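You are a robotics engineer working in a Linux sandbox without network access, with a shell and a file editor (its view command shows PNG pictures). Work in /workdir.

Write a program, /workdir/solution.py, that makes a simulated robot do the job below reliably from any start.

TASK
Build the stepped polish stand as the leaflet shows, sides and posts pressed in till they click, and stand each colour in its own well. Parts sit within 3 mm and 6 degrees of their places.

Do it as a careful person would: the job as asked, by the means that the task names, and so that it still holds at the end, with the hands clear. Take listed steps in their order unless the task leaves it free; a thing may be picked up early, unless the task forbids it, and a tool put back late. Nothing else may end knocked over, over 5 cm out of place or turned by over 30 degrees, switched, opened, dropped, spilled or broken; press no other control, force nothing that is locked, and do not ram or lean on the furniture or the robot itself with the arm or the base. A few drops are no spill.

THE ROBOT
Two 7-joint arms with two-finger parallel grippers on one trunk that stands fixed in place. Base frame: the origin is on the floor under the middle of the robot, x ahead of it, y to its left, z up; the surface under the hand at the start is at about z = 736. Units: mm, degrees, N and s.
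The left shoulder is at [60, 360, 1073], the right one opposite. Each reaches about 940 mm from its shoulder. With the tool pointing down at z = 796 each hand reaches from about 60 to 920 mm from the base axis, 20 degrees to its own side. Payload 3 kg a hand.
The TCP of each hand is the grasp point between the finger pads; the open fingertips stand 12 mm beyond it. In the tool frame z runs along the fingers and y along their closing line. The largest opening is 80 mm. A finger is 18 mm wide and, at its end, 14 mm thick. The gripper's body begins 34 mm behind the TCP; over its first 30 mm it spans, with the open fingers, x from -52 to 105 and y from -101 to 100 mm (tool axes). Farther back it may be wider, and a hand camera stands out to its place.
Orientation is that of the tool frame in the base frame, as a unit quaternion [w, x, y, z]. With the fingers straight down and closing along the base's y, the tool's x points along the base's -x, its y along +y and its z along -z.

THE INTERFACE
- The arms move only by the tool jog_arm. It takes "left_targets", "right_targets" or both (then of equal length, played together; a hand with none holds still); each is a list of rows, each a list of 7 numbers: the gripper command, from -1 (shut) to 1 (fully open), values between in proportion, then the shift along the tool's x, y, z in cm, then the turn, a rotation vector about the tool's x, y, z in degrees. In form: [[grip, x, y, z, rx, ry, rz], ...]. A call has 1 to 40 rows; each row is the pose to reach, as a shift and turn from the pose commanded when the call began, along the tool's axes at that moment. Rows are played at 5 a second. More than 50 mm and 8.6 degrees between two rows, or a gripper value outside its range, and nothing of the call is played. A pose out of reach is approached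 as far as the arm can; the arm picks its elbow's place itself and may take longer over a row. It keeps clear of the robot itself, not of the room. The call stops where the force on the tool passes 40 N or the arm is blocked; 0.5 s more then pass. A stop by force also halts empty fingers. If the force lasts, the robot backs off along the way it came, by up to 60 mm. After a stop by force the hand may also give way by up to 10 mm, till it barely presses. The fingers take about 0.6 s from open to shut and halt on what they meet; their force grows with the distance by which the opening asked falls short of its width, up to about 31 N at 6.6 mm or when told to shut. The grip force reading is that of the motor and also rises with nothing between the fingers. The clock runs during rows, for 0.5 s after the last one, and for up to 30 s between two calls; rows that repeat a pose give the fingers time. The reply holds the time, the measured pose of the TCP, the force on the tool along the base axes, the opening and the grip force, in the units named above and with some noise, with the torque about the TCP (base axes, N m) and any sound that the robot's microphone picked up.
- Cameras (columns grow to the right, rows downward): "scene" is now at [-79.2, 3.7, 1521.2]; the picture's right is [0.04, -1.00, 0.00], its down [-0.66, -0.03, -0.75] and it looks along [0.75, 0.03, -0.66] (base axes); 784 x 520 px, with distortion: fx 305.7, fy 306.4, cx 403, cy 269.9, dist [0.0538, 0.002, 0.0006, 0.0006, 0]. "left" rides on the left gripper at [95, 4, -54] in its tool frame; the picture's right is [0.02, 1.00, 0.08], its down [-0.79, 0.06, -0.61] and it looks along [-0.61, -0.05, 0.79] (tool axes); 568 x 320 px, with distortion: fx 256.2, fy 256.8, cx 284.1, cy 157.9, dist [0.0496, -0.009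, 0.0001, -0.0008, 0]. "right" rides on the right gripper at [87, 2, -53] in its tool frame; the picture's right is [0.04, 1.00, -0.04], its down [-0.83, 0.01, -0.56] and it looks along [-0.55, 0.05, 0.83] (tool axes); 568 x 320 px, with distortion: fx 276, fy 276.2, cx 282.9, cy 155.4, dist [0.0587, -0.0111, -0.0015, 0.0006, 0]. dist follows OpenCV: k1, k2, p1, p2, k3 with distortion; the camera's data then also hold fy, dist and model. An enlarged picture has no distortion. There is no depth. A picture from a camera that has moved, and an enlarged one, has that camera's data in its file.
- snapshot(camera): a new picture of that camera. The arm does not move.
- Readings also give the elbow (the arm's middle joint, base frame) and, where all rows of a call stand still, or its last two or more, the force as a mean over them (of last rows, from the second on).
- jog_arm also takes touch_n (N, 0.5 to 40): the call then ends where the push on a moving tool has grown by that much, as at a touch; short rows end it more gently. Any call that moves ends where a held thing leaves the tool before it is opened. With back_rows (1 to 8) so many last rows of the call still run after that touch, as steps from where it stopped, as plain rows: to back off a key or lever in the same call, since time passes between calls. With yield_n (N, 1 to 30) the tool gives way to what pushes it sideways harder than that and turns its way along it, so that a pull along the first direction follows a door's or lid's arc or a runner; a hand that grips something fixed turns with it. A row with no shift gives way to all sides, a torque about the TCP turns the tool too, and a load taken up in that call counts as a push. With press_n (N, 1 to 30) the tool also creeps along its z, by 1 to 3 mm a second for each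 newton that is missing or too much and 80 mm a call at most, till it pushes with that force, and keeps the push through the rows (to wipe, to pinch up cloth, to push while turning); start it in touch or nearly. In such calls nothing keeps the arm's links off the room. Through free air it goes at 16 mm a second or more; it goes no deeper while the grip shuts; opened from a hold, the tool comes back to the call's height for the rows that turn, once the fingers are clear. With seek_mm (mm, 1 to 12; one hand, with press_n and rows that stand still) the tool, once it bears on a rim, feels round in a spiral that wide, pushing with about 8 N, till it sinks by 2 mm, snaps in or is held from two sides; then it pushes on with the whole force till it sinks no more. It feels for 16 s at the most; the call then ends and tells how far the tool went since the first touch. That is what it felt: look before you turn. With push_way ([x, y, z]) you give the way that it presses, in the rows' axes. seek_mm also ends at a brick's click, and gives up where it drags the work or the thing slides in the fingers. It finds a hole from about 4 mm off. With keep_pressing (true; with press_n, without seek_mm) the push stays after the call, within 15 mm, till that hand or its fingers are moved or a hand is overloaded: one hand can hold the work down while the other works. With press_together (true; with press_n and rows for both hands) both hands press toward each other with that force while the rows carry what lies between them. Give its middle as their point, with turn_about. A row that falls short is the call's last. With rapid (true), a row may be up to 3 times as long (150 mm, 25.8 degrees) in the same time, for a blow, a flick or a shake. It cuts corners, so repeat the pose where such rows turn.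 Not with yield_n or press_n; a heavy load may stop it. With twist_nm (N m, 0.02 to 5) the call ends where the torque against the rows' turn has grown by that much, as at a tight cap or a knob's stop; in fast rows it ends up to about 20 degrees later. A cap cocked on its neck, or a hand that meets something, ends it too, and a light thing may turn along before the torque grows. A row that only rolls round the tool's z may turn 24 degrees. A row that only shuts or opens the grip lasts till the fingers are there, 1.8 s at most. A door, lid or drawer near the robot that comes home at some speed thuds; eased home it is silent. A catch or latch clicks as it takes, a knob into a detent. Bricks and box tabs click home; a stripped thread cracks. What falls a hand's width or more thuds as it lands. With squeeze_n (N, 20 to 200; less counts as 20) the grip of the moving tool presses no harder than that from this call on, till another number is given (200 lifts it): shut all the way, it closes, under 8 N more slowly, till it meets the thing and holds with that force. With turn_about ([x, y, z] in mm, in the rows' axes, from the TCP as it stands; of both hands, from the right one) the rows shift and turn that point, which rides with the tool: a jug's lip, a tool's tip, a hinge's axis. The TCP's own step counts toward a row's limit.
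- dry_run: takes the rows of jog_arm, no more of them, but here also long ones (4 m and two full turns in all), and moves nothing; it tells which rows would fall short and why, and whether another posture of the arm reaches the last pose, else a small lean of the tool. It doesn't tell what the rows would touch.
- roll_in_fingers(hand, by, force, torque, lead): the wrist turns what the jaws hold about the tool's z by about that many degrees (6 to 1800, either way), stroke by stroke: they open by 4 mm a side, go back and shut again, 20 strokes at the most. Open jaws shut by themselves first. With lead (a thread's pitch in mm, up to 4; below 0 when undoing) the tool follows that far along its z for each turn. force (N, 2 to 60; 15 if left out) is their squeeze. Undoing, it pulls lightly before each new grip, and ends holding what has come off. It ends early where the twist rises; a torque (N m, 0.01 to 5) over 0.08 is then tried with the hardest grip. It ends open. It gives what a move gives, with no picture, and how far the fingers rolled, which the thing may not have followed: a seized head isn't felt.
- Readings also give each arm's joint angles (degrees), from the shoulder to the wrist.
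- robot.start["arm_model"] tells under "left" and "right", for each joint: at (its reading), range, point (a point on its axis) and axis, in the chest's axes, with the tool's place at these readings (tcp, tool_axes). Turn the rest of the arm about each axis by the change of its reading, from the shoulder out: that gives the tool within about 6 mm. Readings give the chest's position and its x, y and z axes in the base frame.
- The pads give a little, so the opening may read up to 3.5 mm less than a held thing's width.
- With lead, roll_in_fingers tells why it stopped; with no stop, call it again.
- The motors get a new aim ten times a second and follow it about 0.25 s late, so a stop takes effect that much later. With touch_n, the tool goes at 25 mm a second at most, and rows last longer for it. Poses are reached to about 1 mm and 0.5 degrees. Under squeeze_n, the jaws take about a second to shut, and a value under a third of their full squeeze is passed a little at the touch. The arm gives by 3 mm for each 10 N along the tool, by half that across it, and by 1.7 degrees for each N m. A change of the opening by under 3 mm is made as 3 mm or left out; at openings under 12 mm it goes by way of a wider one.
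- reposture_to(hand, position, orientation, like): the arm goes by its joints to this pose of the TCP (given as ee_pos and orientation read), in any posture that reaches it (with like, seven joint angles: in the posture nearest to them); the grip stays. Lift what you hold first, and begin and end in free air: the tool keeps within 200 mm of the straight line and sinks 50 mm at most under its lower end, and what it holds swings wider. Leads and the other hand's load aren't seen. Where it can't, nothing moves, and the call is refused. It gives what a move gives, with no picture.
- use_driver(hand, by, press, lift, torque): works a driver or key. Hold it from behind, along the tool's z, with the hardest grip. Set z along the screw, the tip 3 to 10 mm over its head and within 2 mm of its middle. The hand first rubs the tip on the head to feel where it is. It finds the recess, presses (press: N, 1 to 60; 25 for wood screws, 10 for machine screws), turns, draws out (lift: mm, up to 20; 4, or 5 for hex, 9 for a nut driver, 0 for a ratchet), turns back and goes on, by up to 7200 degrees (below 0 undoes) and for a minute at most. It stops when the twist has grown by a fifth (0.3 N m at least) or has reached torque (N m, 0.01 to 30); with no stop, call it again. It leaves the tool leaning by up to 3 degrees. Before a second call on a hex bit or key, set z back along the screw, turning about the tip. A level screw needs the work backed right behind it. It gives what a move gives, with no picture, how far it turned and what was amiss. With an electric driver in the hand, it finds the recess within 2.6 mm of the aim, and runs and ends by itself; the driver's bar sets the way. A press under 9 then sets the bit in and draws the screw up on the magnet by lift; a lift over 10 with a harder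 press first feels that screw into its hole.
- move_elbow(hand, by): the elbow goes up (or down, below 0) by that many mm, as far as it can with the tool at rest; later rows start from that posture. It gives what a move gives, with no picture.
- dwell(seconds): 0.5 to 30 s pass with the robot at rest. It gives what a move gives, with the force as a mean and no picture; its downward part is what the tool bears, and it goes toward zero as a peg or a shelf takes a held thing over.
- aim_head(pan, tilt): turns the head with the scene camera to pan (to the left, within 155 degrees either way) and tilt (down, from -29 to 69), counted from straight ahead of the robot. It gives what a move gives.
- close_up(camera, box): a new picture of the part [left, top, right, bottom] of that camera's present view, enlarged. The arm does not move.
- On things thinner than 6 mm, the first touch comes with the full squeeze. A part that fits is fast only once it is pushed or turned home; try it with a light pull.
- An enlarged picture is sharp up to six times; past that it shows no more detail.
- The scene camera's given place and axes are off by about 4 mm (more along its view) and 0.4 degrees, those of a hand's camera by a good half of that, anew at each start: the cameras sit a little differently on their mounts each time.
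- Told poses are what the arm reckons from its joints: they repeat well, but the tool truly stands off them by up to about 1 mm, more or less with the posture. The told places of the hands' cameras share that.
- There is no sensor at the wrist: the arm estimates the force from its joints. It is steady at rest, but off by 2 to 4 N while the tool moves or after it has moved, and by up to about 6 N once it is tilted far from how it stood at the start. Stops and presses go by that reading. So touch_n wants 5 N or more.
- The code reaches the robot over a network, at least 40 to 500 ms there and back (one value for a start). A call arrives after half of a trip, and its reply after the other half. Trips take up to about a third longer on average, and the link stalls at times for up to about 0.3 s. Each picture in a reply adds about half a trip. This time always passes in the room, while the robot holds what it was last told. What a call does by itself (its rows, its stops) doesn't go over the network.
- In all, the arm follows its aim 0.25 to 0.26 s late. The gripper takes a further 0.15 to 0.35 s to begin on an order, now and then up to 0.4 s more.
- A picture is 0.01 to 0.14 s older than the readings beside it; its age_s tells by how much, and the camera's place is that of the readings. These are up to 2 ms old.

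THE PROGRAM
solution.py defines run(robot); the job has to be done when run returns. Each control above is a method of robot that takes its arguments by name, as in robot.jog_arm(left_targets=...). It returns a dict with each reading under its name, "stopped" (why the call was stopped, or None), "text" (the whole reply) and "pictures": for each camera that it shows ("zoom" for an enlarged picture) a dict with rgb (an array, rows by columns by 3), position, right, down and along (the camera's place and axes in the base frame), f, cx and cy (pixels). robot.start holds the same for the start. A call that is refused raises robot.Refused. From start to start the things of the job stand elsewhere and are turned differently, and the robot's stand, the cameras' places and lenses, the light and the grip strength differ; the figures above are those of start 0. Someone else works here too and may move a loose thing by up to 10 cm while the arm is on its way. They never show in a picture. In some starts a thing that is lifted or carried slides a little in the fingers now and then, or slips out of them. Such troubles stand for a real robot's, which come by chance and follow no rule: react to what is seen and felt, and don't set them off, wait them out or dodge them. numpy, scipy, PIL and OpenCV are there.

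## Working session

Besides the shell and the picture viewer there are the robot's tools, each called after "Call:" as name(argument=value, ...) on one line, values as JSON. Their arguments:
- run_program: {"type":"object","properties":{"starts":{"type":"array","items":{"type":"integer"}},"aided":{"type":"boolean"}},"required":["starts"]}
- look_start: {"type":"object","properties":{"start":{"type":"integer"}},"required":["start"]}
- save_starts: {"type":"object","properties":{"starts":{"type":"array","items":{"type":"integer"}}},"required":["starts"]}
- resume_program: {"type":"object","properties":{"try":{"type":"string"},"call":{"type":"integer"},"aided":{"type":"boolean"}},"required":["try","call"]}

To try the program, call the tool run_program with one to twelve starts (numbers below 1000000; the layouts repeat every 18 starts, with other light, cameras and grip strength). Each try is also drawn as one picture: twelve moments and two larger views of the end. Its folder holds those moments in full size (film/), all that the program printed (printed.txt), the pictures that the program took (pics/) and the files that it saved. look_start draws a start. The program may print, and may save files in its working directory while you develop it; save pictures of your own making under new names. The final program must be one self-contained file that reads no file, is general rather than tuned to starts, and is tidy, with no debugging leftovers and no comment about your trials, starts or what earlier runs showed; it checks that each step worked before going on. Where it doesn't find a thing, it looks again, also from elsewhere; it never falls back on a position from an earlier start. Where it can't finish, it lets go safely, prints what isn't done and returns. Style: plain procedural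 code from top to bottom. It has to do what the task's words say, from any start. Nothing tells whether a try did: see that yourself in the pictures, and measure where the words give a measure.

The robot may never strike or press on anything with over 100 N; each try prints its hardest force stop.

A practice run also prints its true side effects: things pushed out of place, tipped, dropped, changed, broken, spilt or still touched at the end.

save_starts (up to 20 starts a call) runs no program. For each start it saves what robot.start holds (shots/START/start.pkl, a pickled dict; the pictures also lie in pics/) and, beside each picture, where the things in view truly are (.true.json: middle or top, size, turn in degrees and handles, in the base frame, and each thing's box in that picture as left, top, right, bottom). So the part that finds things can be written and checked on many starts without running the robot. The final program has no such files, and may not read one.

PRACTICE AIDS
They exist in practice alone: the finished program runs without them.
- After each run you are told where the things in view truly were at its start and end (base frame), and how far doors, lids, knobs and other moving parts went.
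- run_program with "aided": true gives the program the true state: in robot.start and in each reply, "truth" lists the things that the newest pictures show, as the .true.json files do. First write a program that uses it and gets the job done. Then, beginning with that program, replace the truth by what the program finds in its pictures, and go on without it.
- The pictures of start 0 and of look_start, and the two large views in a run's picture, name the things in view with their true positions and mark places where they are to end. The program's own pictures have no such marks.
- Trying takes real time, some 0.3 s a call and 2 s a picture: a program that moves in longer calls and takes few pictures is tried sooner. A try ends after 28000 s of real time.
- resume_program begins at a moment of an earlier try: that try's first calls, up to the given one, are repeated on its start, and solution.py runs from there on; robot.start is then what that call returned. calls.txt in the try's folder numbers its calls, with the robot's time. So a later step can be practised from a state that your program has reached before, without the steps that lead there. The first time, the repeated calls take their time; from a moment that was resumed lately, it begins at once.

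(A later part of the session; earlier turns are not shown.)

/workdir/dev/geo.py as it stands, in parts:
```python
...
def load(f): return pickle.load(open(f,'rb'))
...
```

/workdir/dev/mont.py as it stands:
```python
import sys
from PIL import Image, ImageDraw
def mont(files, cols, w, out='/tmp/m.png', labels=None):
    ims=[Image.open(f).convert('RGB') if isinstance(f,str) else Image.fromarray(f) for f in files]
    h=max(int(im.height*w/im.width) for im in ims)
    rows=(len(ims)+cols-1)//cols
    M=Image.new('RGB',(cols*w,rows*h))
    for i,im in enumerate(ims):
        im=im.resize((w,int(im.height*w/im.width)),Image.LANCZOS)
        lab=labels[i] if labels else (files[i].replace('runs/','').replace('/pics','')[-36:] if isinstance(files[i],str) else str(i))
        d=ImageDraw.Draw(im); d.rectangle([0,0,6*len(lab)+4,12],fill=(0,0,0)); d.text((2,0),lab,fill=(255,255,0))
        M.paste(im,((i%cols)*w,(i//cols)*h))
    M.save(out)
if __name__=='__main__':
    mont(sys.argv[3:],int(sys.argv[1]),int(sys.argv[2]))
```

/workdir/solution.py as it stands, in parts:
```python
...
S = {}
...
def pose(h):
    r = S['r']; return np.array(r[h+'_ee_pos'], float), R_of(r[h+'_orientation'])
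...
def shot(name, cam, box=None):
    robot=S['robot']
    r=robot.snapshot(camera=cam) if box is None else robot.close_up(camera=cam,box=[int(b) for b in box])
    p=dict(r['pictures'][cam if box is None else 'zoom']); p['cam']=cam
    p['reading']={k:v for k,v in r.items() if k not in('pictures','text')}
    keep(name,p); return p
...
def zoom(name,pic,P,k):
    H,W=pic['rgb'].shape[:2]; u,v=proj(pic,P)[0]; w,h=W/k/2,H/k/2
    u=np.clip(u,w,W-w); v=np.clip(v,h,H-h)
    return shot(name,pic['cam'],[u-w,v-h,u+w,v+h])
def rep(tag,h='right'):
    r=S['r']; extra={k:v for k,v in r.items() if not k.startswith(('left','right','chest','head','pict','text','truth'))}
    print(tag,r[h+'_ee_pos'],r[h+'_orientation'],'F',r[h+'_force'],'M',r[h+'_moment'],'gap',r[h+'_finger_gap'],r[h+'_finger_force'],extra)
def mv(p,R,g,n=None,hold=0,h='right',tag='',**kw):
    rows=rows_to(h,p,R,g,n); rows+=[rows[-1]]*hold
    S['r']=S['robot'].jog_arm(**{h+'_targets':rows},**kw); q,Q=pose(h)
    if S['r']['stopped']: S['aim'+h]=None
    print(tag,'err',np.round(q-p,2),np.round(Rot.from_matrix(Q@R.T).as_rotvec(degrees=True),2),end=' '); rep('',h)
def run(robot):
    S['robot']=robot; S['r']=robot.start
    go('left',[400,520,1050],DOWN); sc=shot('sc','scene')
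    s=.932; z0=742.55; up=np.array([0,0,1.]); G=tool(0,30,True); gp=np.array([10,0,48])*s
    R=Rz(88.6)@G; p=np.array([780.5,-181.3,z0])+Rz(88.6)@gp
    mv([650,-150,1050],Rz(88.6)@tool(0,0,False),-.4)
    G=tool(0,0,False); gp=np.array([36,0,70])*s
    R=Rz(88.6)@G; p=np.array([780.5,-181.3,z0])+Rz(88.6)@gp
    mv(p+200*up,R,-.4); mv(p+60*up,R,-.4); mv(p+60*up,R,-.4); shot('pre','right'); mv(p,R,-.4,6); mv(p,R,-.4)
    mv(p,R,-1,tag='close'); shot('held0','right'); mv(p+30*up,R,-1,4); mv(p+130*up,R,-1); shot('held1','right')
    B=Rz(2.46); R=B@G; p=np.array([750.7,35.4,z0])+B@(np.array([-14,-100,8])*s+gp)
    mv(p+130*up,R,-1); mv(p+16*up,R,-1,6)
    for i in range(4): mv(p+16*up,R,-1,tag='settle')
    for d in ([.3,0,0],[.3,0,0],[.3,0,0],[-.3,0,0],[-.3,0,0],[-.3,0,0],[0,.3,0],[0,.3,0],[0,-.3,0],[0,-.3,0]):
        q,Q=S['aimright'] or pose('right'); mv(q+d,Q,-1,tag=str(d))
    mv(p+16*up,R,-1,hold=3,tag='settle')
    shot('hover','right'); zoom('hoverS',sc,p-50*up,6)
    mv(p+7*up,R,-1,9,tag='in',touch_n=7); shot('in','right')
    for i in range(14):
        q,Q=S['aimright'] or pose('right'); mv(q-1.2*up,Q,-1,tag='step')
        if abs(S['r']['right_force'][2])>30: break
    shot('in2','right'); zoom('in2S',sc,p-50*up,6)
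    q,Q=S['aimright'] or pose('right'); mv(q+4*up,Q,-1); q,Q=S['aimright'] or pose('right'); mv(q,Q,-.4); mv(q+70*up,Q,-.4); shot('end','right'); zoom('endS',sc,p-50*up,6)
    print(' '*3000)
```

View /tmp/m.png

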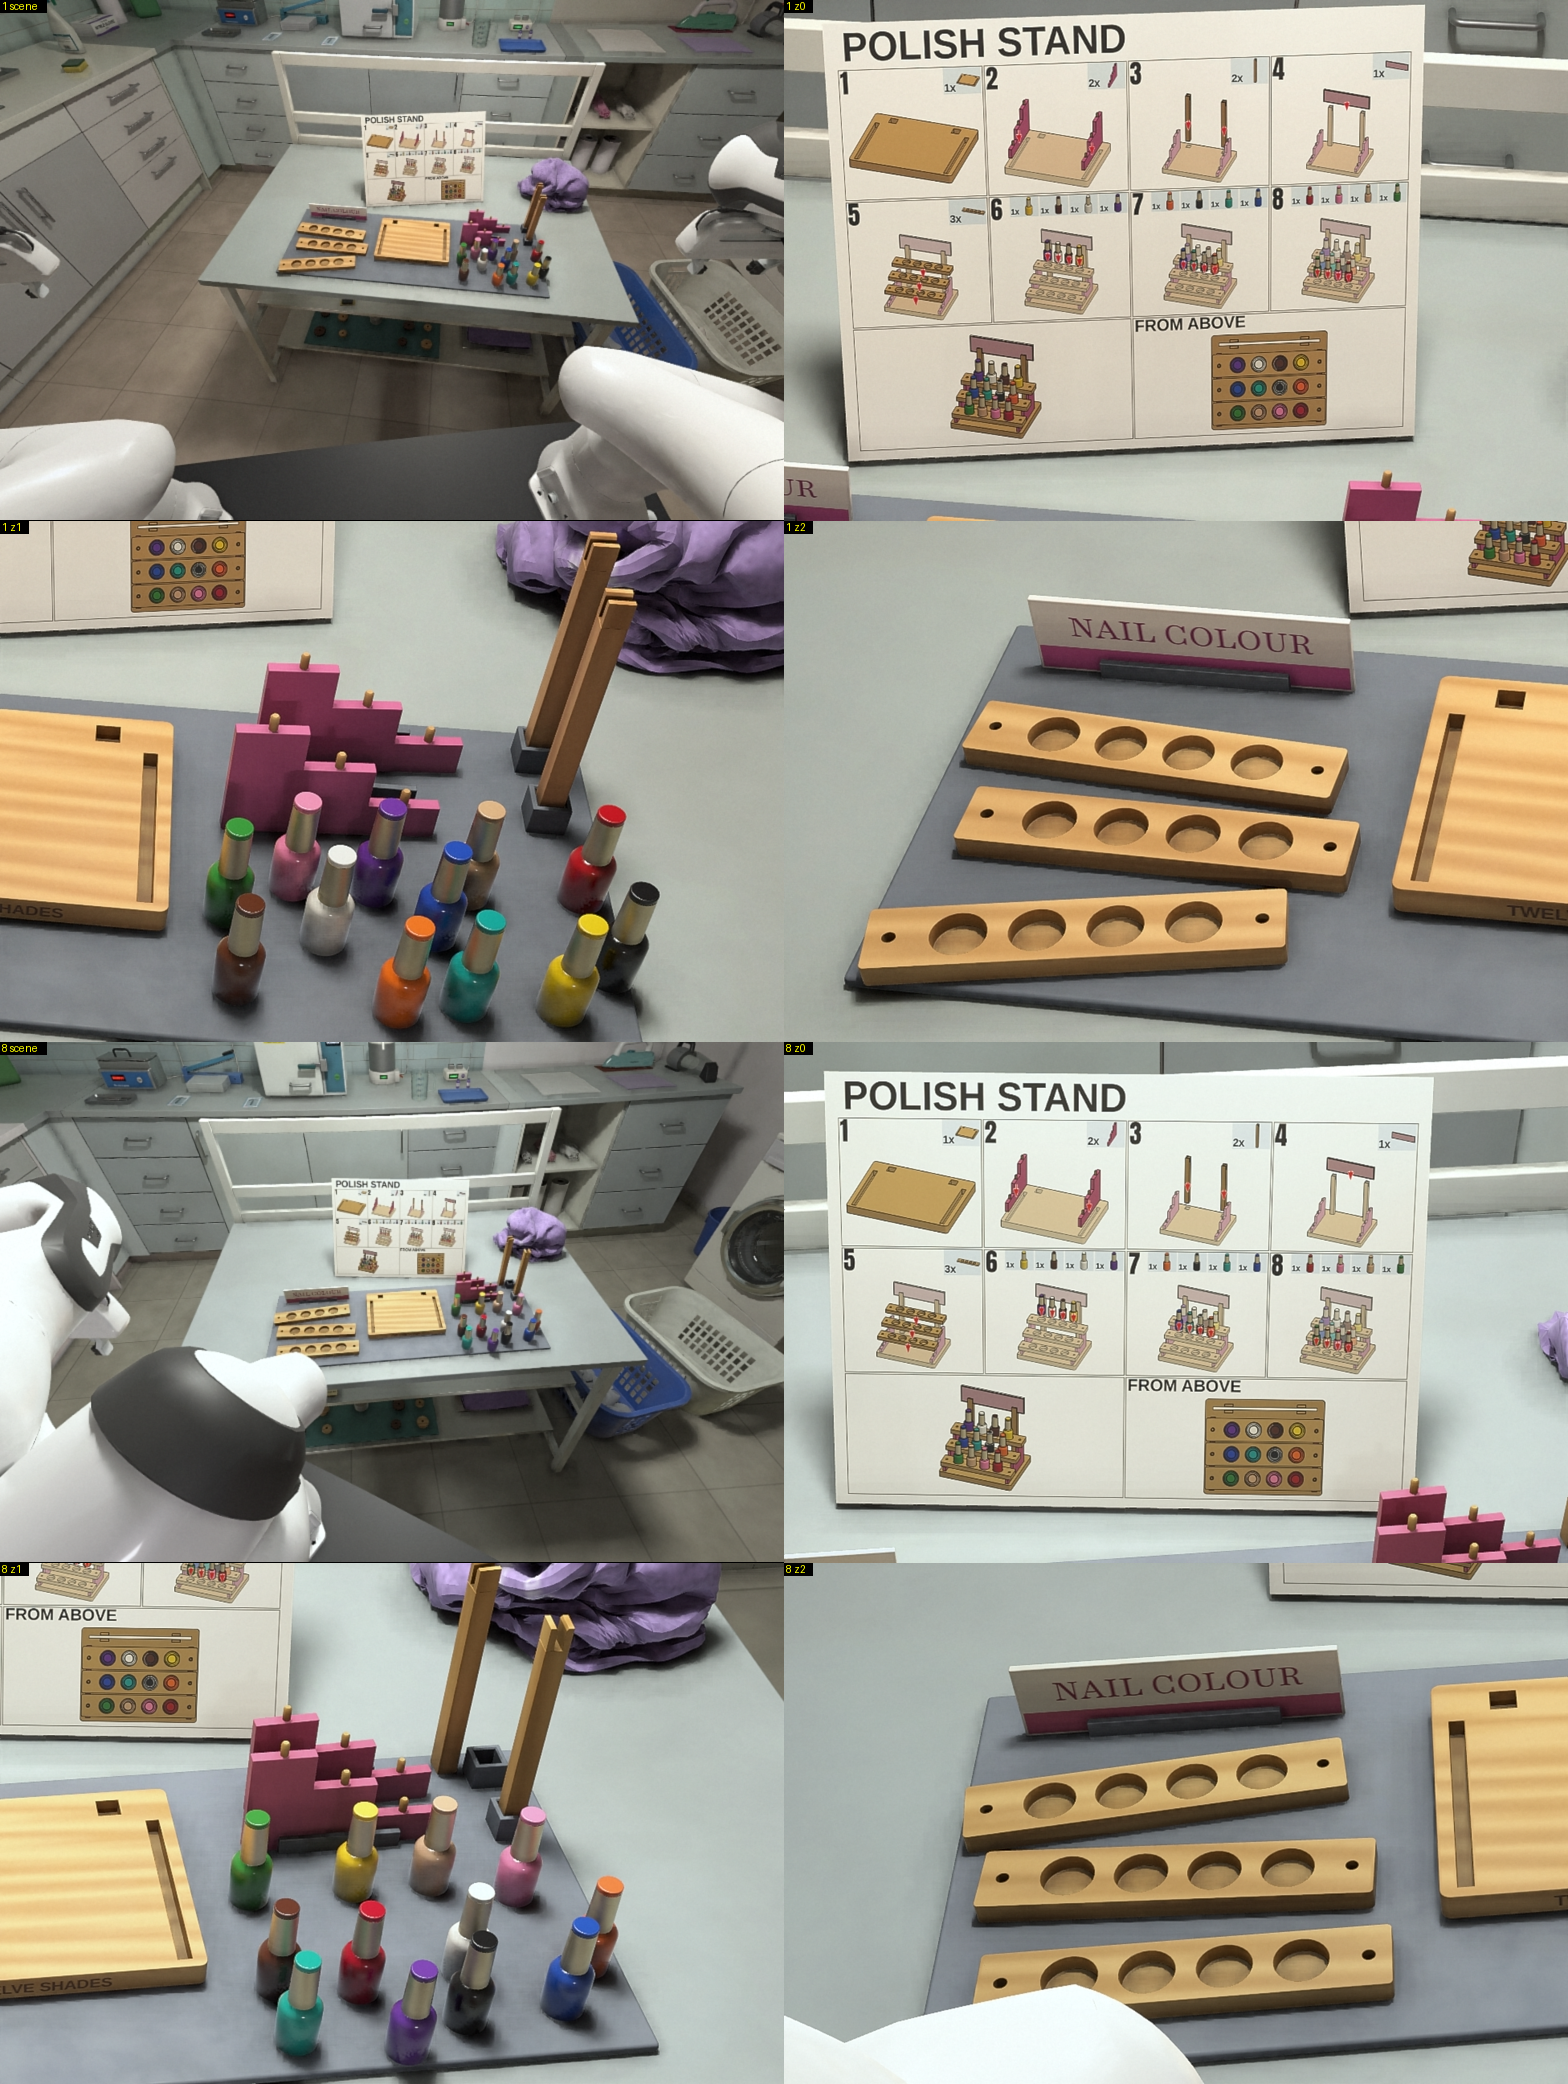

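```bash
cd /workdir && python3 - <<'E'
import sys; sys.path.insert(0,'dev')
from mont import mont; from geo import *
ims=[];l=[]
for k in ('L0','L1','L3','R0','R1','R3'):
    ims.append(load(f'runs/005_start0/{k}.pkl')['rgb']); l.append(k)
for k in ('pre','held0','held1','hover','in2','end','hoverS','in2S'):
    ims.append(load(f'runs/007_start0/{k}.pkl')['rgb']); l.append(k)
for k in ('hand0','hand1','hand2','hand3'):
    ims.append(load(f'runs/005_start0/{k}.pkl')['rgb']); l.append(k)
mont(ims,3,520,labels=l)
E
```

```text
(no output)
```

View /tmp/m.png

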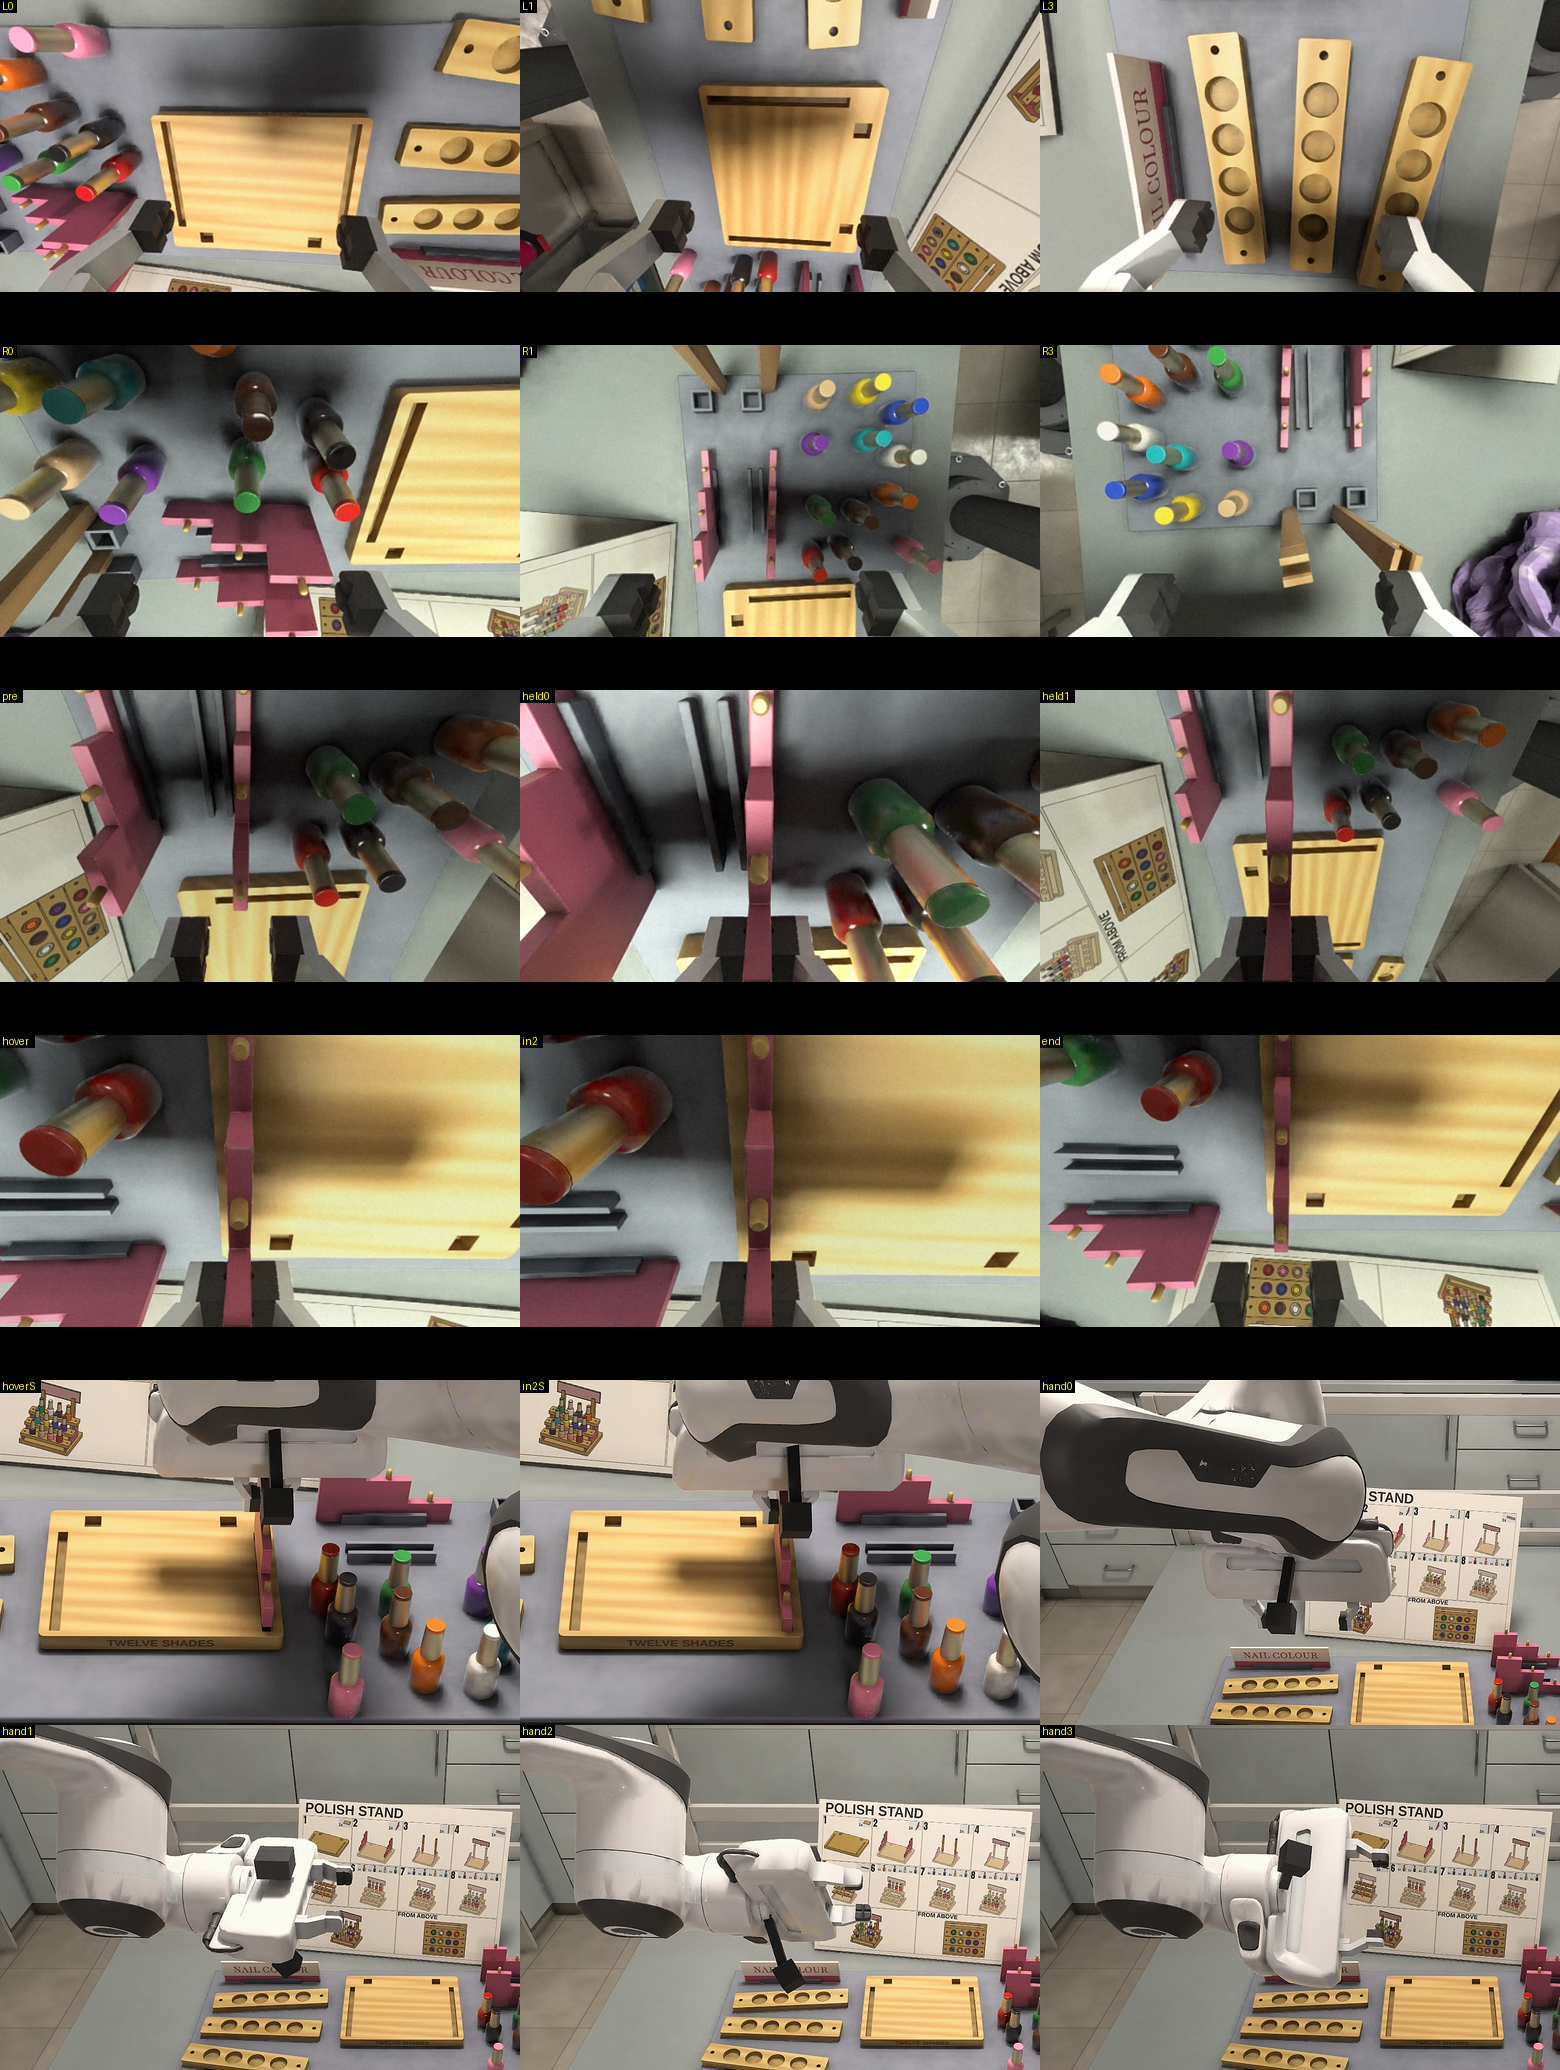

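```bash
cd /workdir && sed -n '36,60p' runs/007_start0/calls.txt | cut -c1-160 && cp solution.py dev/exp007.py && python3 - <<'E'
src=open('dev/exp007.py').read()
head=src[:src.index('def run(robot):')]
open('solution.py','w').write(head+'''
def run(robot):
    S['robot']=robot; S['r']=robot.start
    rep('start')
    for f in (10,15,20,25,30):
        S['r']=robot.jog_arm(right_targets=[[-1,0,0,0,0,0,0]]*8,press_n=f); rep(f'press{f}'); print(S['r']['text'][:1500] if f in (10,) else [l for l in S['r']['text'].split('\\n') if not l.startswith(('left','right','chest','head'))])
    up=np.array([0,0,1.])
    q,Q=pose('right')
    for i in range(5):
        mv(q+up*(i+1)*1.5,Q,-1,tag='pull')
    mv(q,Q,-1)
    for i in range(5):
        mv(q+np.array([0,2.,0])*(i+1),Q,-1,tag='side')
    mv(q,Q,-1); mv(q,Q,-.4); mv(q+70*up,Q,-.4); shot('end','right')
''')
E
```

```text
36 40.1 s jog_arm
37 41.0 s jog_arm
38 42.0 s jog_arm
39 43.1 s jog_arm
40 43.9 s jog_arm
41 45.0 s jog_arm
42 45.9 s jog_arm
43 46.8 s jog_arm
44 47.7 s jog_arm
45 48.5 s jog_arm
46 49.4 s jog_arm
47 50.3 s jog_arm
48 51.2 s jog_arm
49 52.1 s jog_arm
50 52.2 s snapshot
51 52.7 s close_up
52 53.7 s jog_arm
53 55.4 s jog_arm
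54 56.4 s jog_arm
55 56.6 s snapshot
56 56.9 s close_up
```

```bash
cd /workdir && sed -n '28,38p' runs/007_start0/calls.txt | cut -c1-160; grep -n "^in\|^step" runs/007_start0/printed.txt | cut -c1-220
```

```text
28 32.8 s jog_arm
29 33.7 s jog_arm
30 34.6 s jog_arm
31 36.0 s jog_arm
32 36.2 s snapshot
33 36.5 s close_up
34 39.0 s jog_arm
35 39.2 s snapshot
36 40.1 s jog_arm
37 41.0 s jog_arm
38 42.0 s jog_arm
28:in err [ 0.21 -0.17  0.75] [ 0.   -0.11 -0.17]  [775.4, -57.0, 823.0] [0.001, -0.02, 1.0, 0.0] F [0.4, 1.4, 0.1] M [-0.01, -0.03, 0.01] gap 8.5 31.2 {'stopped': None, 'time_s': 39.0}
29:step err [ 0.31 -0.07  0.55] [ 0.   -0.11 -0.17]  [775.5, -56.9, 821.6] [0.001, -0.02, 1.0, 0.0] F [0.6, 1.5, 0.3] M [-0.01, -0.04, 0.01] gap 8.5 30.6 {'stopped': None, 'time_s': 40.1}
30:step err [ 0.51 -0.27  0.55] [ 0.   -0.11 -0.17]  [775.7, -57.1, 820.4] [0.001, -0.02, 1.0, 0.0] F [0.2, 1.3, 0.2] M [0.02, -0.05, 0.02] gap 8.5 30.9 {'stopped': None, 'time_s': 41.0}
31:step err [ 0.41 -0.17  0.65] [ 0.   -0.11 -0.17]  [775.6, -57.0, 819.3] [0.001, -0.02, 1.0, 0.0] F [-0.1, 1.3, 0.1] M [0.01, -0.08, 0.04] gap 8.5 31.4 {'stopped': None, 'time_s': 42.0}
32:step err [ 0.61 -0.27  0.65] [ 0.   -0.11 -0.17]  [775.8, -57.1, 818.1] [0.001, -0.02, 1.0, 0.0] F [-0.1, 1.5, 0.1] M [0.0, -0.1, 0.06] gap 8.5 30.9 {'stopped': None, 'time_s': 43.1}
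33:step err [ 0.51 -0.27  0.85] [ 0.   -0.11 -0.17]  [775.7, -57.1, 817.1] [0.001, -0.02, 1.0, 0.0] F [-0.1, 1.4, 0.1] M [-0.01, -0.14, 0.04] gap 8.5 31.3 {'stopped': None, 'time_s': 43.9}
34:step err [ 0.21 -0.27  1.85] [ 0.    0.   -0.17]  [775.4, -57.1, 816.9] [0.0, -0.02, 1.0, 0.0] F [-0.1, 1.2, 3.6] M [-0.04, 0.05, 0.03] gap 8.5 30.8 {'stopped': None, 'time_s': 45.0}
35:step err [ 0.51 -0.17  2.95] [-0.    0.11 -0.17]  [775.7, -57.0, 816.8] [-0.001, -0.02, 1.0, 0.0] F [0.0, 1.2, 4.5] M [-0.02, 0.05, 0.03] gap 8.5 30.6 {'stopped': None, 'time_s': 45.9}
36:step err [ 0.71 -0.07  4.05] [-0.    0.11 -0.05]  [775.9, -56.9, 816.7] [-0.001, -0.021, 1.0, 0.0] F [-0.2, 0.9, 6.1] M [-0.04, 0.13, 0.08] gap 8.5 31.0 {'stopped': None, 'time_s': 46.8}
37:step err [ 0.61 -0.17  5.25] [ 0.    0.   -0.05]  [775.8, -57.0, 816.7] [0.0, -0.021, 1.0, 0.0] F [0.9, 1.1, 7.6] M [-0.08, 0.12, 0.03] gap 8.5 31.0 {'stopped': None, 'time_s': 47.7}
38:step err [1.21 0.03 6.55] [-0.    0.23 -0.05]  [776.4, -56.8, 816.8] [-0.002, -0.021, 1.0, 0.0] F [-0.1, 0.9, 9.5] M [-0.05, 0.17, 0.05] gap 8.5 31.3 {'stopped': None, 'time_s': 48.5}
39:step err [1.21 0.03 7.65] [-0.    0.11 -0.05]  [776.4, -56.8, 816.7] [-0.001, -0.021, 1.0, 0.0] F [0.4, 0.6, 10.6] M [-0.07, 0.17, 0.08] gap 8.5 31.3 {'stopped': None, 'time_s': 49.4}
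40:step err [1.51 0.13 8.55] [-0.    0.11 -0.05]  [776.7, -56.7, 816.4] [-0.001, -0.021, 1.0, 0.0] F [0.5, 0.8, 11.5] M [-0.11, 0.2, 0.08] gap 8.5 30.9 {'stopped': None, 'time_s': 50.3}
41:step err [1.71 0.23 9.75] [ 0.    0.   -0.05]  [776.9, -56.6, 816.4] [0.0, -0.021, 1.0, 0.0] F [-1.8, 0.0, 14.2] M [-0.13, 0.14, 0.03] gap 8.5 31.0 {'stopped': None, 'time_s': 51.2}
42:step err [ 1.61  0.23 10.85] [ 0.   -0.23 -0.05]  [776.8, -56.6, 816.3] [0.002, -0.021, 1.0, 0.0] F [-0.1, 0.5, 15.0] M [-0.14, 0.11, 0.07] gap 8.5 31.5 {'stopped': None, 'time_s': 52.1}
```

Call:
resume_program(try="007_start0", call=40)

```text
start 0: the program ran to its end; ended at 70 s after 20 calls; force stops 0; side effects: the hand isn't clear of polish side; picture: runs/008_start0/film.png
truly, at the start (base frame, mm): header sign middle [829.0, 291.0, 768.0], turned 92.0 degrees; bottle ledge middle [613.0, 293.0, 750.0], turned 83.0 degrees; black tester bottle middle [692.0, -127.0, 779.0], turned 102.0 degrees; beige tester bottle middle [729.0, -305.0, 779.0], turned -9.0 degrees; pink tester bottle middle [607.0, -124.0, 779.0], turned -77.0 degrees; red tester bottle middle [729.0, -114.0, 779.0], turned 50.0 degrees; bottle ledge middle [692.0, 281.0, 750.0], turned 90.0 degrees; teal tester bottle middle [671.0, -259.0, 779.0], turned -120.0 degrees; yellow tester bottle middle [676.0, -311.0, 779.0], turned -32.0 degrees; blue tester bottle middle [638.0, -289.0, 779.0], turned 62.0 degrees; purple tester bottle middle [733.0, -254.0, 779.0], turned 60.0 degrees; bottle ledge middle [768.0, 280.0, 750.0], turned 97.0 degrees; green tester bottle middle [723.0, -176.0, 779.0], turned 109.0 degrees; white tester bottle middle [634.0, -240.0, 779.0], turned -39.0 degrees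; brown tester bottle middle [676.0, -172.0, 779.0], turned -115.0 degrees; orange tester bottle middle [638.0, -194.0, 779.0], turned 77.0 degrees
truly, at the end (base frame, mm): header sign middle [829.0, 291.0, 768.0], turned 92.0 degrees; bottle ledge middle [613.0, 293.0, 750.0], turned 83.0 degrees; black tester bottle middle [692.0, -126.0, 779.0], turned 102.0 degrees; beige tester bottle middle [730.0, -305.0, 779.0], turned -9.0 degrees; pink tester bottle middle [607.0, -124.0, 779.0], turned -77.0 degrees; red tester bottle middle [729.0, -114.0, 779.0], turned 50.0 degrees; bottle ledge middle [692.0, 282.0, 750.0], turned 90.0 degrees; teal tester bottle middle [671.0, -259.0, 779.0], turned -120.0 degrees; yellow tester bottle middle [677.0, -311.0, 779.0], turned -32.0 degrees; blue tester bottle middle [638.0, -289.0, 779.0], turned 62.0 degrees; purple tester bottle middle [733.0, -254.0, 779.0], turned 60.0 degrees; bottle ledge middle [768.0, 280.0, 750.0], turned 97.0 degrees; green tester bottle middle [723.0, -176.0, 779.0], turned 109.0 degrees; white tester bottle middle [634.0, -240.0, 779.0], turned -39.0 degrees; brown tester bottle middle [677.0, -171.0, 779.0], turned -115.0 degrees; orange tester bottle middle [639.0, -194.0, 779.0], turned 77.0 degrees
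M [-0.12, -0.15, 0.09] gap 8.5 30.8 {'stopped': None, 'time_s': 56.2}
pull err [-0.1 -0.2 -3. ] [ 0.   -0.11 -0.  ]  [777.4, -56.2, 816.0] [0.008, -0.021, 1.0, 0.001] F [-4.8, -1.0, 24.7] M [-0.1, -0.15, 0.09] gap 8.5 31.4 {'stopped': None, 'time_s': 57.1}
pull err [ 0.  -0.2 -4.5] [ 0.   -0.11 -0.  ]  [777.5, -56.2, 816.0] [0.008, -0.021, 1.0, 0.001] F [-3.4, -0.5, 21.4] M [-0.07, -0.2, 0.1] gap 8.5 31.1 {'stopped': None, 'time_s': 58.0}
pull err [ 0.  -0.3 -6. ] [ 0.   -0.11 -0.  ]  [777.5, -56.3, 816.0] [0.008, -0.021, 1.0, 0.001] F [-2.4, -0.3, 20.1] M [-0.03, -0.21, 0.09] gap 8.5 30.6 {'stopped': None, 'time_s': 58.9}
pull err [ 0.  -0.4 -7.5] [ 0.12 -0.11  0.  ]  [777.5, -56.4, 816.0] [0.008, -0.021, 1.0, 0.002] F [-1.0, 0.6, 16.8] M [-0.04, -0.21, 0.08] gap 8.5 31.1 {'stopped': None, 'time_s': 59.7}
 err [ 0.1 -0.3  0. ] [ 0.   -0.11 -0.  ]  [777.6, -56.3, 816.0] [0.008, -0.021, 1.0, 0.001] F [-6.4, -1.5, 27.7] M [-0.12, -0.14, 0.08] gap 8.5 31.4 {'stopped': None, 'time_s': 60.6}
side err [ 0.1 -1.8  0. ] [-0.23 -0.12 -0.  ]  [777.6, -55.8, 816.0] [0.008, -0.021, 1.0, -0.001] F [-8.6, -5.0, 30.4] M [-0.14, -0.14, 0.13] gap 8.5 30.9 {'stopped': None, 'time_s': 61.5}
side err [ 0.2 -3.  -0.1] [-0.34 -0.12  0.11]  [777.7, -55.0, 815.9] [0.008, -0.022, 1.0, -0.002] F [-8.3, -6.8, 28.8] M [-0.26, -0.19, 0.16] gap 8.5 31.1 {'stopped': None, 'time_s': 62.3}
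side err [ 0.3 -3.9 -0.1] [-0.8  -0.25 -0.01]  [777.8, -53.9, 815.9] [0.009, -0.021, 1.0, -0.006] F [-9.3, -9.9, 29.2] M [-0.36, -0.22, 0.14] gap 8.5 30.8 {'stopped': None, 'time_s': 63.2}
side err [ 0.5 -4.6 -0.3] [-1.03 -0.25  0.11]  [778.0, -52.6, 815.7] [0.009, -0.022, 1.0, -0.008] F [-10.1, -11.6, 30.0] M [-0.46, -0.24, 0.15] gap 8.5 31.2 {'stopped': None, 'time_s': 64.1}
side err [ 0.5 -5.8 -0.4] [-1.03 -0.25  0.11]  [778.0, -51.8, 815.6] [0.009, -0.022, 1.0, -0.008] F [-10.4, -13.6, 30.3] M [-0.53, -0.21, 0.13] gap 8.9 31.0 {'stopped': None, 'time_s': 65.0}
 err [ 0.6  0.8 -0.5] [-0.11 -0.23 -0.12]  [778.1, -55.2, 815.5] [0.009, -0.02, 1.0, 0.0] F [-5.7, -0.9, 27.6] M [-0.18, -0.06, -0.1] gap 8.5 31.2 {'stopped': None, 'time_s': 65.8}
 err [ 1.2  0.  -0.5] [-0.23 -0.   -0.  ]  [778.7, -56.0, 815.5] [0.007, -0.021, 1.0, -0.001] F [0.4, 1.2, -0.7] M [-0.08, -0.08, -0.12] gap 24.4 0.0 {'stopped': None, 'time_s': 68.1}
 err [ -1.2  -1.1 -20. ] [-0.36  0.79 -0.  ]  [776.3, -57.1, 866.0] [0.0, -0.021, 1.0, -0.002] F [0.6, 0.7, -1.0] M [0.01, -0.03, -0.12] gap 24.4 0.2 {'stopped': None, 'time_s': 69.2}
```

```bash
cd /workdir && head -45 runs/008_start0/printed.txt | cut -c1-400
```

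```text
start [775.5, -56.9, 817.4] [0.001, -0.02, 1.0, 0.0] F [-0.1, 1.4, 0.1] M [-0.01, -0.14, 0.04] gap 8.5 31.1 {'stopped': None, 'time_s': 43.9, 'arm_model': {'left': {'at': [21.39, -0.1, 7.87, 130.56, 0.0, 49.6, 29.27], 'range': [[-164.0, 164.0], [-99.0, 99.0], [-164.0, 164.0], [6.0, 174.0], [-164.0, 164.0], [-33.0, 179.0], [-209.0, 119.0]], 'point': [[60.0, 360.0, 0.0], [60.0, 360.0, 0.0], [59.5, 3
press10 [775.9, -56.7, 816.9] [0.0, -0.021, 1.0, 0.0] F [0.3, 0.7, 8.7] M [-0.1, 0.11, 0.05] gap 8.5 30.7 {'stopped': None, 'time_s': 46.2}
time_s: 46.2
left_ee_pos: [399.4, 519.5, 1049.9]
left_orientation: [0.0, 0.0, 1.0, 0.0]
left_force: [-0.3, -0.9, -1.4]
left_mean force: [-0.37, -0.85, -1.45]
left_moment: [0.02, -0.06, -0.17]
left_finger_gap: 79.9
left_finger_force: 0.2
left_joint angles: [-3.0, -31.3, -21.2, 150.7, -12.6, 59.5, -14.8]
left_elbow: [-39.9, 385.2, 1383.1]
right_ee_pos: [775.9, -56.7, 816.9]
right_orientation: [0.0, -0.021, 1.0, 0.0]
right_force: [0.3, 0.7, 8.7]
right_mean force: [0.08, 0.81, 8.27]
right_moment: [-0.1, 0.11, 0.05]
right_finger_gap: 8.5
right_finger_force: 30.7
right_joint angles: [24.4, 61.9, -2.4, 58.8, 2.5, 59.3, 19.6]
right_elbow: [351.0, -232.1, 1149.0]
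right joints allow a turn about the tool's z of: [110.0, -240.0]
chest position: [-0.5, 0.1, 1073.1]
chest axes: [[1.0, 0.0, 0.0002], [0.0, 1.0, 0.0], [-0.0002, 0.0, 1.0]]
head pan, tilt: [2.5, 41.6]
press15 [777.0, -56.5, 816.1] [0.002, -0.021, 1.0, 0.0] F [-0.8, -0.4, 14.1] M [-0.08, 0.01, 0.11] gap 8.5 30.8 {'stopped': None, 'time_s': 48.5}
['time_s: 48.5']
press20 [777.1, -56.3, 816.1] [0.004, -0.021, 1.0, 0.0] F [-4.0, -1.3, 19.4] M [-0.1, 0.0, 0.06] gap 8.5 31.2 {'stopped': None, 'time_s': 50.8}
['time_s: 50.8']
press25 [777.3, -56.3, 816.1] [0.005, -0.021, 1.0, 0.001] F [-7.6, -1.8, 25.8] M [-0.1, -0.06, 0.09] gap 8.5 31.8 {'stopped': None, 'time_s': 53.1}
['time_s: 53.1']
press30 [777.5, -56.0, 816.0] [0.007, -0.021, 1.0, 0.001] F [-11.0, -2.9, 30.9] M [-0.12, -0.07, 0.09] gap 8.5 31.4 {'stopped': None, 'time_s': 55.3}
['time_s: 55.3']
pull err [-0.1 -0.2 -1.5] [0. 0. 0.]  [777.4, -56.2, 816.0] [0.007, -0.021, 1.0, 0.001] F [-9.4, -2.2, 27.4] M [-0.12, -0.15, 0.09] gap 8.5 30.8 {'stopped': None, 'time_s': 56.2}
pull err [-0.1 -0.2 -3. ] [ 0.   -0.11 -0.  ]  [777.4, -56.2, 816.0] [0.008, -0.021, 1.0, 0.001] F [-4.8, -1.0, 24.7] M [-0.1, -0.15, 0.09] gap 8.5 31.4 {'stopped': None, 'time_s': 57.1}
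pull err [ 0.  -0.2 -4.5] [ 0.   -0.11 -0.  ]  [777.5, -56.2, 816.0] [0.008, -0.021, 1.0, 0.001] F [-3.4, -0.5, 21.4] M [-0.07, -0.2, 0.1] gap 8.5 31.1 {'stopped': None, 'time_s': 58.0}
pull err [ 0.  -0.3 -6. ] [ 0.   -0.11 -0.  ]  [777.5, -56.3, 816.0] [0.008, -0.021, 1.0, 0.001] F [-2.4, -0.3, 20.1] M [-0.03, -0.21, 0.09] gap 8.5 30.6 {'stopped': None, 'time_s': 58.9}
pull err [ 0.  -0.4 -7.5] [ 0.12 -0.11  0.  ]  [777.5, -56.4, 816.0] [0.008, -0.021, 1.0, 0.002] F [-1.0, 0.6, 16.8] M [-0.04, -0.21, 0.08] gap 8.5 31.1 {'stopped': None, 'time_s': 59.7}
 err [ 0.1 -0.3  0. ] [ 0.   -0.11 -0.  ]  [777.6, -56.3, 816.0] [0.008, -0.021, 1.0, 0.001] F [-6.4, -1.5, 27.7] M [-0.12, -0.14, 0.08] gap 8.5 31.4 {'stopped': None, 'time_s': 60.6}
side err [ 0.1 -1.8  0. ] [-0.23 -0.12 -0.  ]  [777.6, -55.8, 816.0] [0.008, -0.021, 1.0, -0.001] F [-8.6, -5.0, 30.4] M [-0.14, -0.14, 0.13] gap 8.5 30.9 {'stopped': None, 'time_s': 61.5}
side err [ 0.2 -3.  -0.1] [-0.34 -0.12  0.11]  [777.7, -55.0, 815.9] [0.008, -0.022, 1.0, -0.002] F [-8.3, -6.8, 28.8] M [-0.26, -0.19, 0.16] gap 8.5 31.1 {'stopped': None, 'time_s': 62.3}
side err [ 0.3 -3.9 -0.1] [-0.8  -0.25 -0.01]  [777.8, -53.9, 815.9] [0.009, -0.021, 1.0, -0.006] F [-9.3, -9.9, 29.2] M [-0.36, -0.22, 0.14] gap 8.5 30.8 {'stopped': None, 'time_s': 63.2}
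side err [ 0.5 -4.6 -0.3] [-1.03 -0.25  0.11]  [778.0, -52.6, 815.7] [0.009, -0.022, 1.0, -0.008] F [-10.1, -11.6, 30.0] M [-0.46, -0.24, 0.15] gap 8.5 31.2 {'stopped': None, 'time_s': 64.1}
side err [ 0.5 -5.8 -0.4] [-1.03 -0.25  0.11]  [778.0, -51.8, 815.6] [0.009, -0.022, 1.0, -0.008] F [-10.4, -13.6, 30.3] M [-0.53, -0.21, 0.13] gap 8.9 31.0 {'stopped': None, 'time_s': 65.0}
 err [ 0.6  0.8 -0.5] [-0.11 -0.23 -0.12]  [778.1, -55.2, 815.5] [0.009, -0.02, 1.0, 0.0] F [-5.7, -0.9, 27.6] M [-0.18, -0.06, -0.1] gap 8.5 31.2 {'stopped': None, 'time_s': 65.8}
```

```bash
cd /workdir && python3 - <<'E'
src=open('dev/exp007.py').read()
head=src[:src.index('def run(robot):')]
head=head.replace("extra={k:v for k,v in r.items() if not k.startswith(('left','right','chest','head','pict','text','truth'))}","extra=[l for l in r['text'].split('\\n') if not any(w in l for w in ('ee_pos','orientation','force:','moment','finger_','joint','elbow','chest ','head pan'))]")
open('solution.py','w').write(head+'''
def run(robot):
    S['robot']=robot; S['r']=robot.start
    up=np.array([0,0,1.])
    q,Q=pose('right')
    for d in (4,8,10,12,14,18,24,10,0,-2,-4,-6,-8,-10,-13,-16,-20,-26):
        mv(q-up*d,Q,-1,tag=f'd{d}')
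    sc=shot('sc','scene'); zoom('z',sc,q-50*up,6)
    print(' '*3000)
''')
E
```

```text
(no output)
```

Call:
resume_program(try="007_start0", call=40)

```text
start 0: the program ran to its end; ended at 61 s after 20 calls; force stops 1, the hardest at 40 N; side effects: polish side is still touched; picture: runs/009_start0/film.png
truly, at the start (base frame, mm): header sign middle [829.0, 291.0, 768.0], turned 92.0 degrees; bottle ledge middle [613.0, 293.0, 750.0], turned 83.0 degrees; black tester bottle middle [692.0, -127.0, 779.0], turned 102.0 degrees; beige tester bottle middle [729.0, -305.0, 779.0], turned -9.0 degrees; pink tester bottle middle [607.0, -124.0, 779.0], turned -77.0 degrees; red tester bottle middle [729.0, -114.0, 779.0], turned 50.0 degrees; bottle ledge middle [692.0, 281.0, 750.0], turned 90.0 degrees; teal tester bottle middle [671.0, -259.0, 779.0], turned -120.0 degrees; yellow tester bottle middle [676.0, -311.0, 779.0], turned -32.0 degrees; blue tester bottle middle [638.0, -289.0, 779.0], turned 62.0 degrees; purple tester bottle middle [733.0, -254.0, 779.0], turned 60.0 degrees; bottle ledge middle [768.0, 280.0, 750.0], turned 97.0 degrees; green tester bottle middle [723.0, -176.0, 779.0], turned 109.0 degrees; white tester bottle middle [634.0, -240.0, 779.0], turned -39.0 degrees; brown tester bottle middle [676.0, -172.0, 779.0], turned -115.0 degrees; orange tester bottle middle [638.0, -194.0, 779.0], turned 77.0 degrees
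truly, at the end (base frame, mm): header sign middle [829.0, 291.0, 768.0], turned 92.0 degrees; bottle ledge middle [613.0, 293.0, 750.0], turned 83.0 degrees; black tester bottle middle [692.0, -127.0, 779.0], turned 102.0 degrees; pink tester bottle middle [607.0, -124.0, 779.0], turned -77.0 degrees; red tester bottle middle [729.0, -114.0, 779.0], turned 50.0 degrees; bottle ledge middle [692.0, 281.0, 750.0], turned 90.0 degrees; teal tester bottle middle [671.0, -259.0, 779.0], turned -120.0 degrees; blue tester bottle middle [638.0, -289.0, 779.0], turned 62.0 degrees; purple tester bottle middle [733.0, -254.0, 779.0], turned 60.0 degrees; bottle ledge middle [768.0, 280.0, 750.0], turned 97.0 degrees; green tester bottle middle [723.0, -176.0, 779.0], turned 109.0 degrees; white tester bottle middle [634.0, -240.0, 779.0], turned -39.0 degrees; brown tester bottle middle [676.0, -172.0, 779.0], turned -115.0 degrees; orange tester bottle middle [638.0, -194.0, 779.0], turned 77.0 degrees; stepped side middle [741.0, -58.0, 835.0], turned -87.0 degrees; stepped side middle [855.0, -179.0, 788.0], turned 2.0 degrees
```

```bash
cd /workdir && cat runs/009_start0/printed.txt | cut -c1-260
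```

```text
d4 err [0.2 0.1 3.7] [-0.    0.11  0.11]  [775.7, -56.8, 817.1] [0.0, -0.021, 1.0, 0.0] F [0.9, 1.5, 5.9] M [-0.07, 0.01, 0.07] gap 8.5 30.8 ['time_s: 44.8']
d8 err [0.6 0.2 7.1] [-0.    0.23  0.11]  [776.1, -56.7, 816.5] [-0.001, -0.021, 1.0, 0.0] F [0.7, 0.7, 11.1] M [-0.09, 0.25, 0.1] gap 8.5 31.3 ['time_s: 45.7']
d10 err [1.4 0.1 8.7] [-0.    0.    0.11]  [776.9, -56.8, 816.1] [0.001, -0.021, 1.0, 0.0] F [0.9, 0.9, 12.9] M [-0.16, 0.15, 0.05] gap 8.5 31.6 ['time_s: 46.6']
d12 err [ 1.4  0.1 10.7] [ 0.   -0.11  0.11]  [776.9, -56.8, 816.1] [0.002, -0.021, 1.0, 0.0] F [-0.6, 0.0, 15.6] M [-0.14, 0.09, 0.04] gap 8.5 31.0 ['time_s: 47.5']
d14 err [ 1.4  0.2 12.7] [ 0.   -0.23  0.11]  [776.9, -56.7, 816.1] [0.003, -0.021, 1.0, 0.0] F [-2.9, -0.9, 19.3] M [-0.16, 0.14, 0.07] gap 8.5 30.8 ['time_s: 48.3']
d18 err [ 1.5  0.4 16.7] [ 0.01 -0.34  0.11]  [777.0, -56.5, 816.1] [0.004, -0.021, 1.0, 0.0] F [-7.2, -2.6, 26.2] M [-0.18, 0.1, 0.08] gap 8.5 31.2 ['time_s: 49.2']
d24 err [ 2.8  0.1 15.6] [-0.1  -0.8   0.11]  [778.3, -56.8, 809.0] [0.008, -0.021, 1.0, -0.001] F [0.2, 1.5, -0.5] M [-0.1, -0.02, -0.1] gap 8.5 31.3 ['time_s: 50.5', 'stops so far: 1, the hardest at 40 N', 'stopped in row 1 (right hand): the force on the too
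d10 err [ 1.2 -0.1  2.5] [ 0.   -0.23 -0.  ]  [776.7, -57.0, 809.9] [0.003, -0.02, 1.0, 0.0] F [4.0, 1.3, 1.0] M [-0.06, -0.01, -0.19] gap 8.5 31.2 ['time_s: 51.4', 'stops so far: 1, the hardest at 40 N']
d0 err [-0.1  0.1  1.2] [ 0.   -0.11  0.23]  [775.4, -56.8, 818.6] [0.002, -0.022, 1.0, 0.0] F [0.2, 0.8, -1.3] M [0.09, 0.04, -0.22] gap 8.5 30.8 ['time_s: 52.3', 'stops so far: 1, the hardest at 40 N']
d-2 err [-0.4  0.2  1. ] [ 0.   -0.11  0.11]  [775.1, -56.7, 820.4] [0.002, -0.021, 1.0, 0.0] F [0.4, 1.0, -1.9] M [0.07, 0.03, -0.17] gap 8.5 30.9 ['time_s: 53.3', 'stops so far: 1, the hardest at 40 N']
d-4 err [-0.3  0.2  1. ] [ 0.   -0.11  0.11]  [775.2, -56.7, 822.4] [0.002, -0.021, 1.0, 0.0] F [0.1, 1.1, -2.1] M [0.06, 0.03, -0.18] gap 8.5 31.1 ['time_s: 54.2', 'stops so far: 1, the hardest at 40 N']
d-6 err [-0.1  0.1  1.2] [ 0.   -0.11  0.11]  [775.4, -56.8, 824.6] [0.002, -0.021, 1.0, 0.0] F [0.3, 1.1, -1.9] M [0.07, 0.01, -0.2] gap 8.5 31.2 ['time_s: 55.1', 'stops so far: 1, the hardest at 40 N']
d-8 err [0.1 0.2 1.4] [ 0.   -0.11  0.11]  [775.6, -56.7, 826.8] [0.002, -0.021, 1.0, 0.0] F [0.8, 1.5, -1.8] M [0.03, 0.05, -0.23] gap 8.5 30.3 ['time_s: 56.0', 'stops so far: 1, the hardest at 40 N']
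d-10 err [-0.1  0.1  1.1] [ 0.   -0.11  0.11]  [775.4, -56.8, 828.5] [0.002, -0.021, 1.0, 0.0] F [0.9, 1.0, -1.0] M [0.09, 0.07, -0.26] gap 8.5 30.5 ['time_s: 56.8', 'stops so far: 1, the hardest at 40 N']
d-13 err [-0.2  0.1  0.7] [ 0.   -0.11  0.11]  [775.3, -56.8, 831.1] [0.002, -0.021, 1.0, 0.0] F [0.7, 1.7, -1.1] M [0.01, 0.06, -0.22] gap 8.5 31.3 ['time_s: 57.7', 'stops so far: 1, the hardest at 40 N']
d-16 err [0.  0.1 1.2] [ 0.   -0.11  0.11]  [775.5, -56.8, 834.6] [0.002, -0.021, 1.0, 0.0] F [0.3, 1.1, -1.6] M [0.08, 0.03, -0.19] gap 8.5 31.1 ['time_s: 58.6', 'stops so far: 1, the hardest at 40 N']
d-20 err [-0.3  0.   1.1] [ 0.   -0.11  0.11]  [775.2, -56.9, 838.5] [0.002, -0.021, 1.0, 0.0] F [1.2, 0.8, -1.7] M [0.14, 0.12, -0.23] gap 8.5 30.6 ['time_s: 59.4', 'stops so far: 1, the hardest at 40 N']
d-26 err [-0.3 -0.1  0.5] [ 0.   -0.11  0.11]  [775.2, -57.0, 843.9] [0.002, -0.021, 1.0, 0.0] F [0.9, 1.2, -0.9] M [0.01, 0.05, -0.19] gap 8.5 31.2 ['time_s: 60.3', 'stops so far: 1, the hardest at 40 N']
                                                                                                                                                                                                                                                                    
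```

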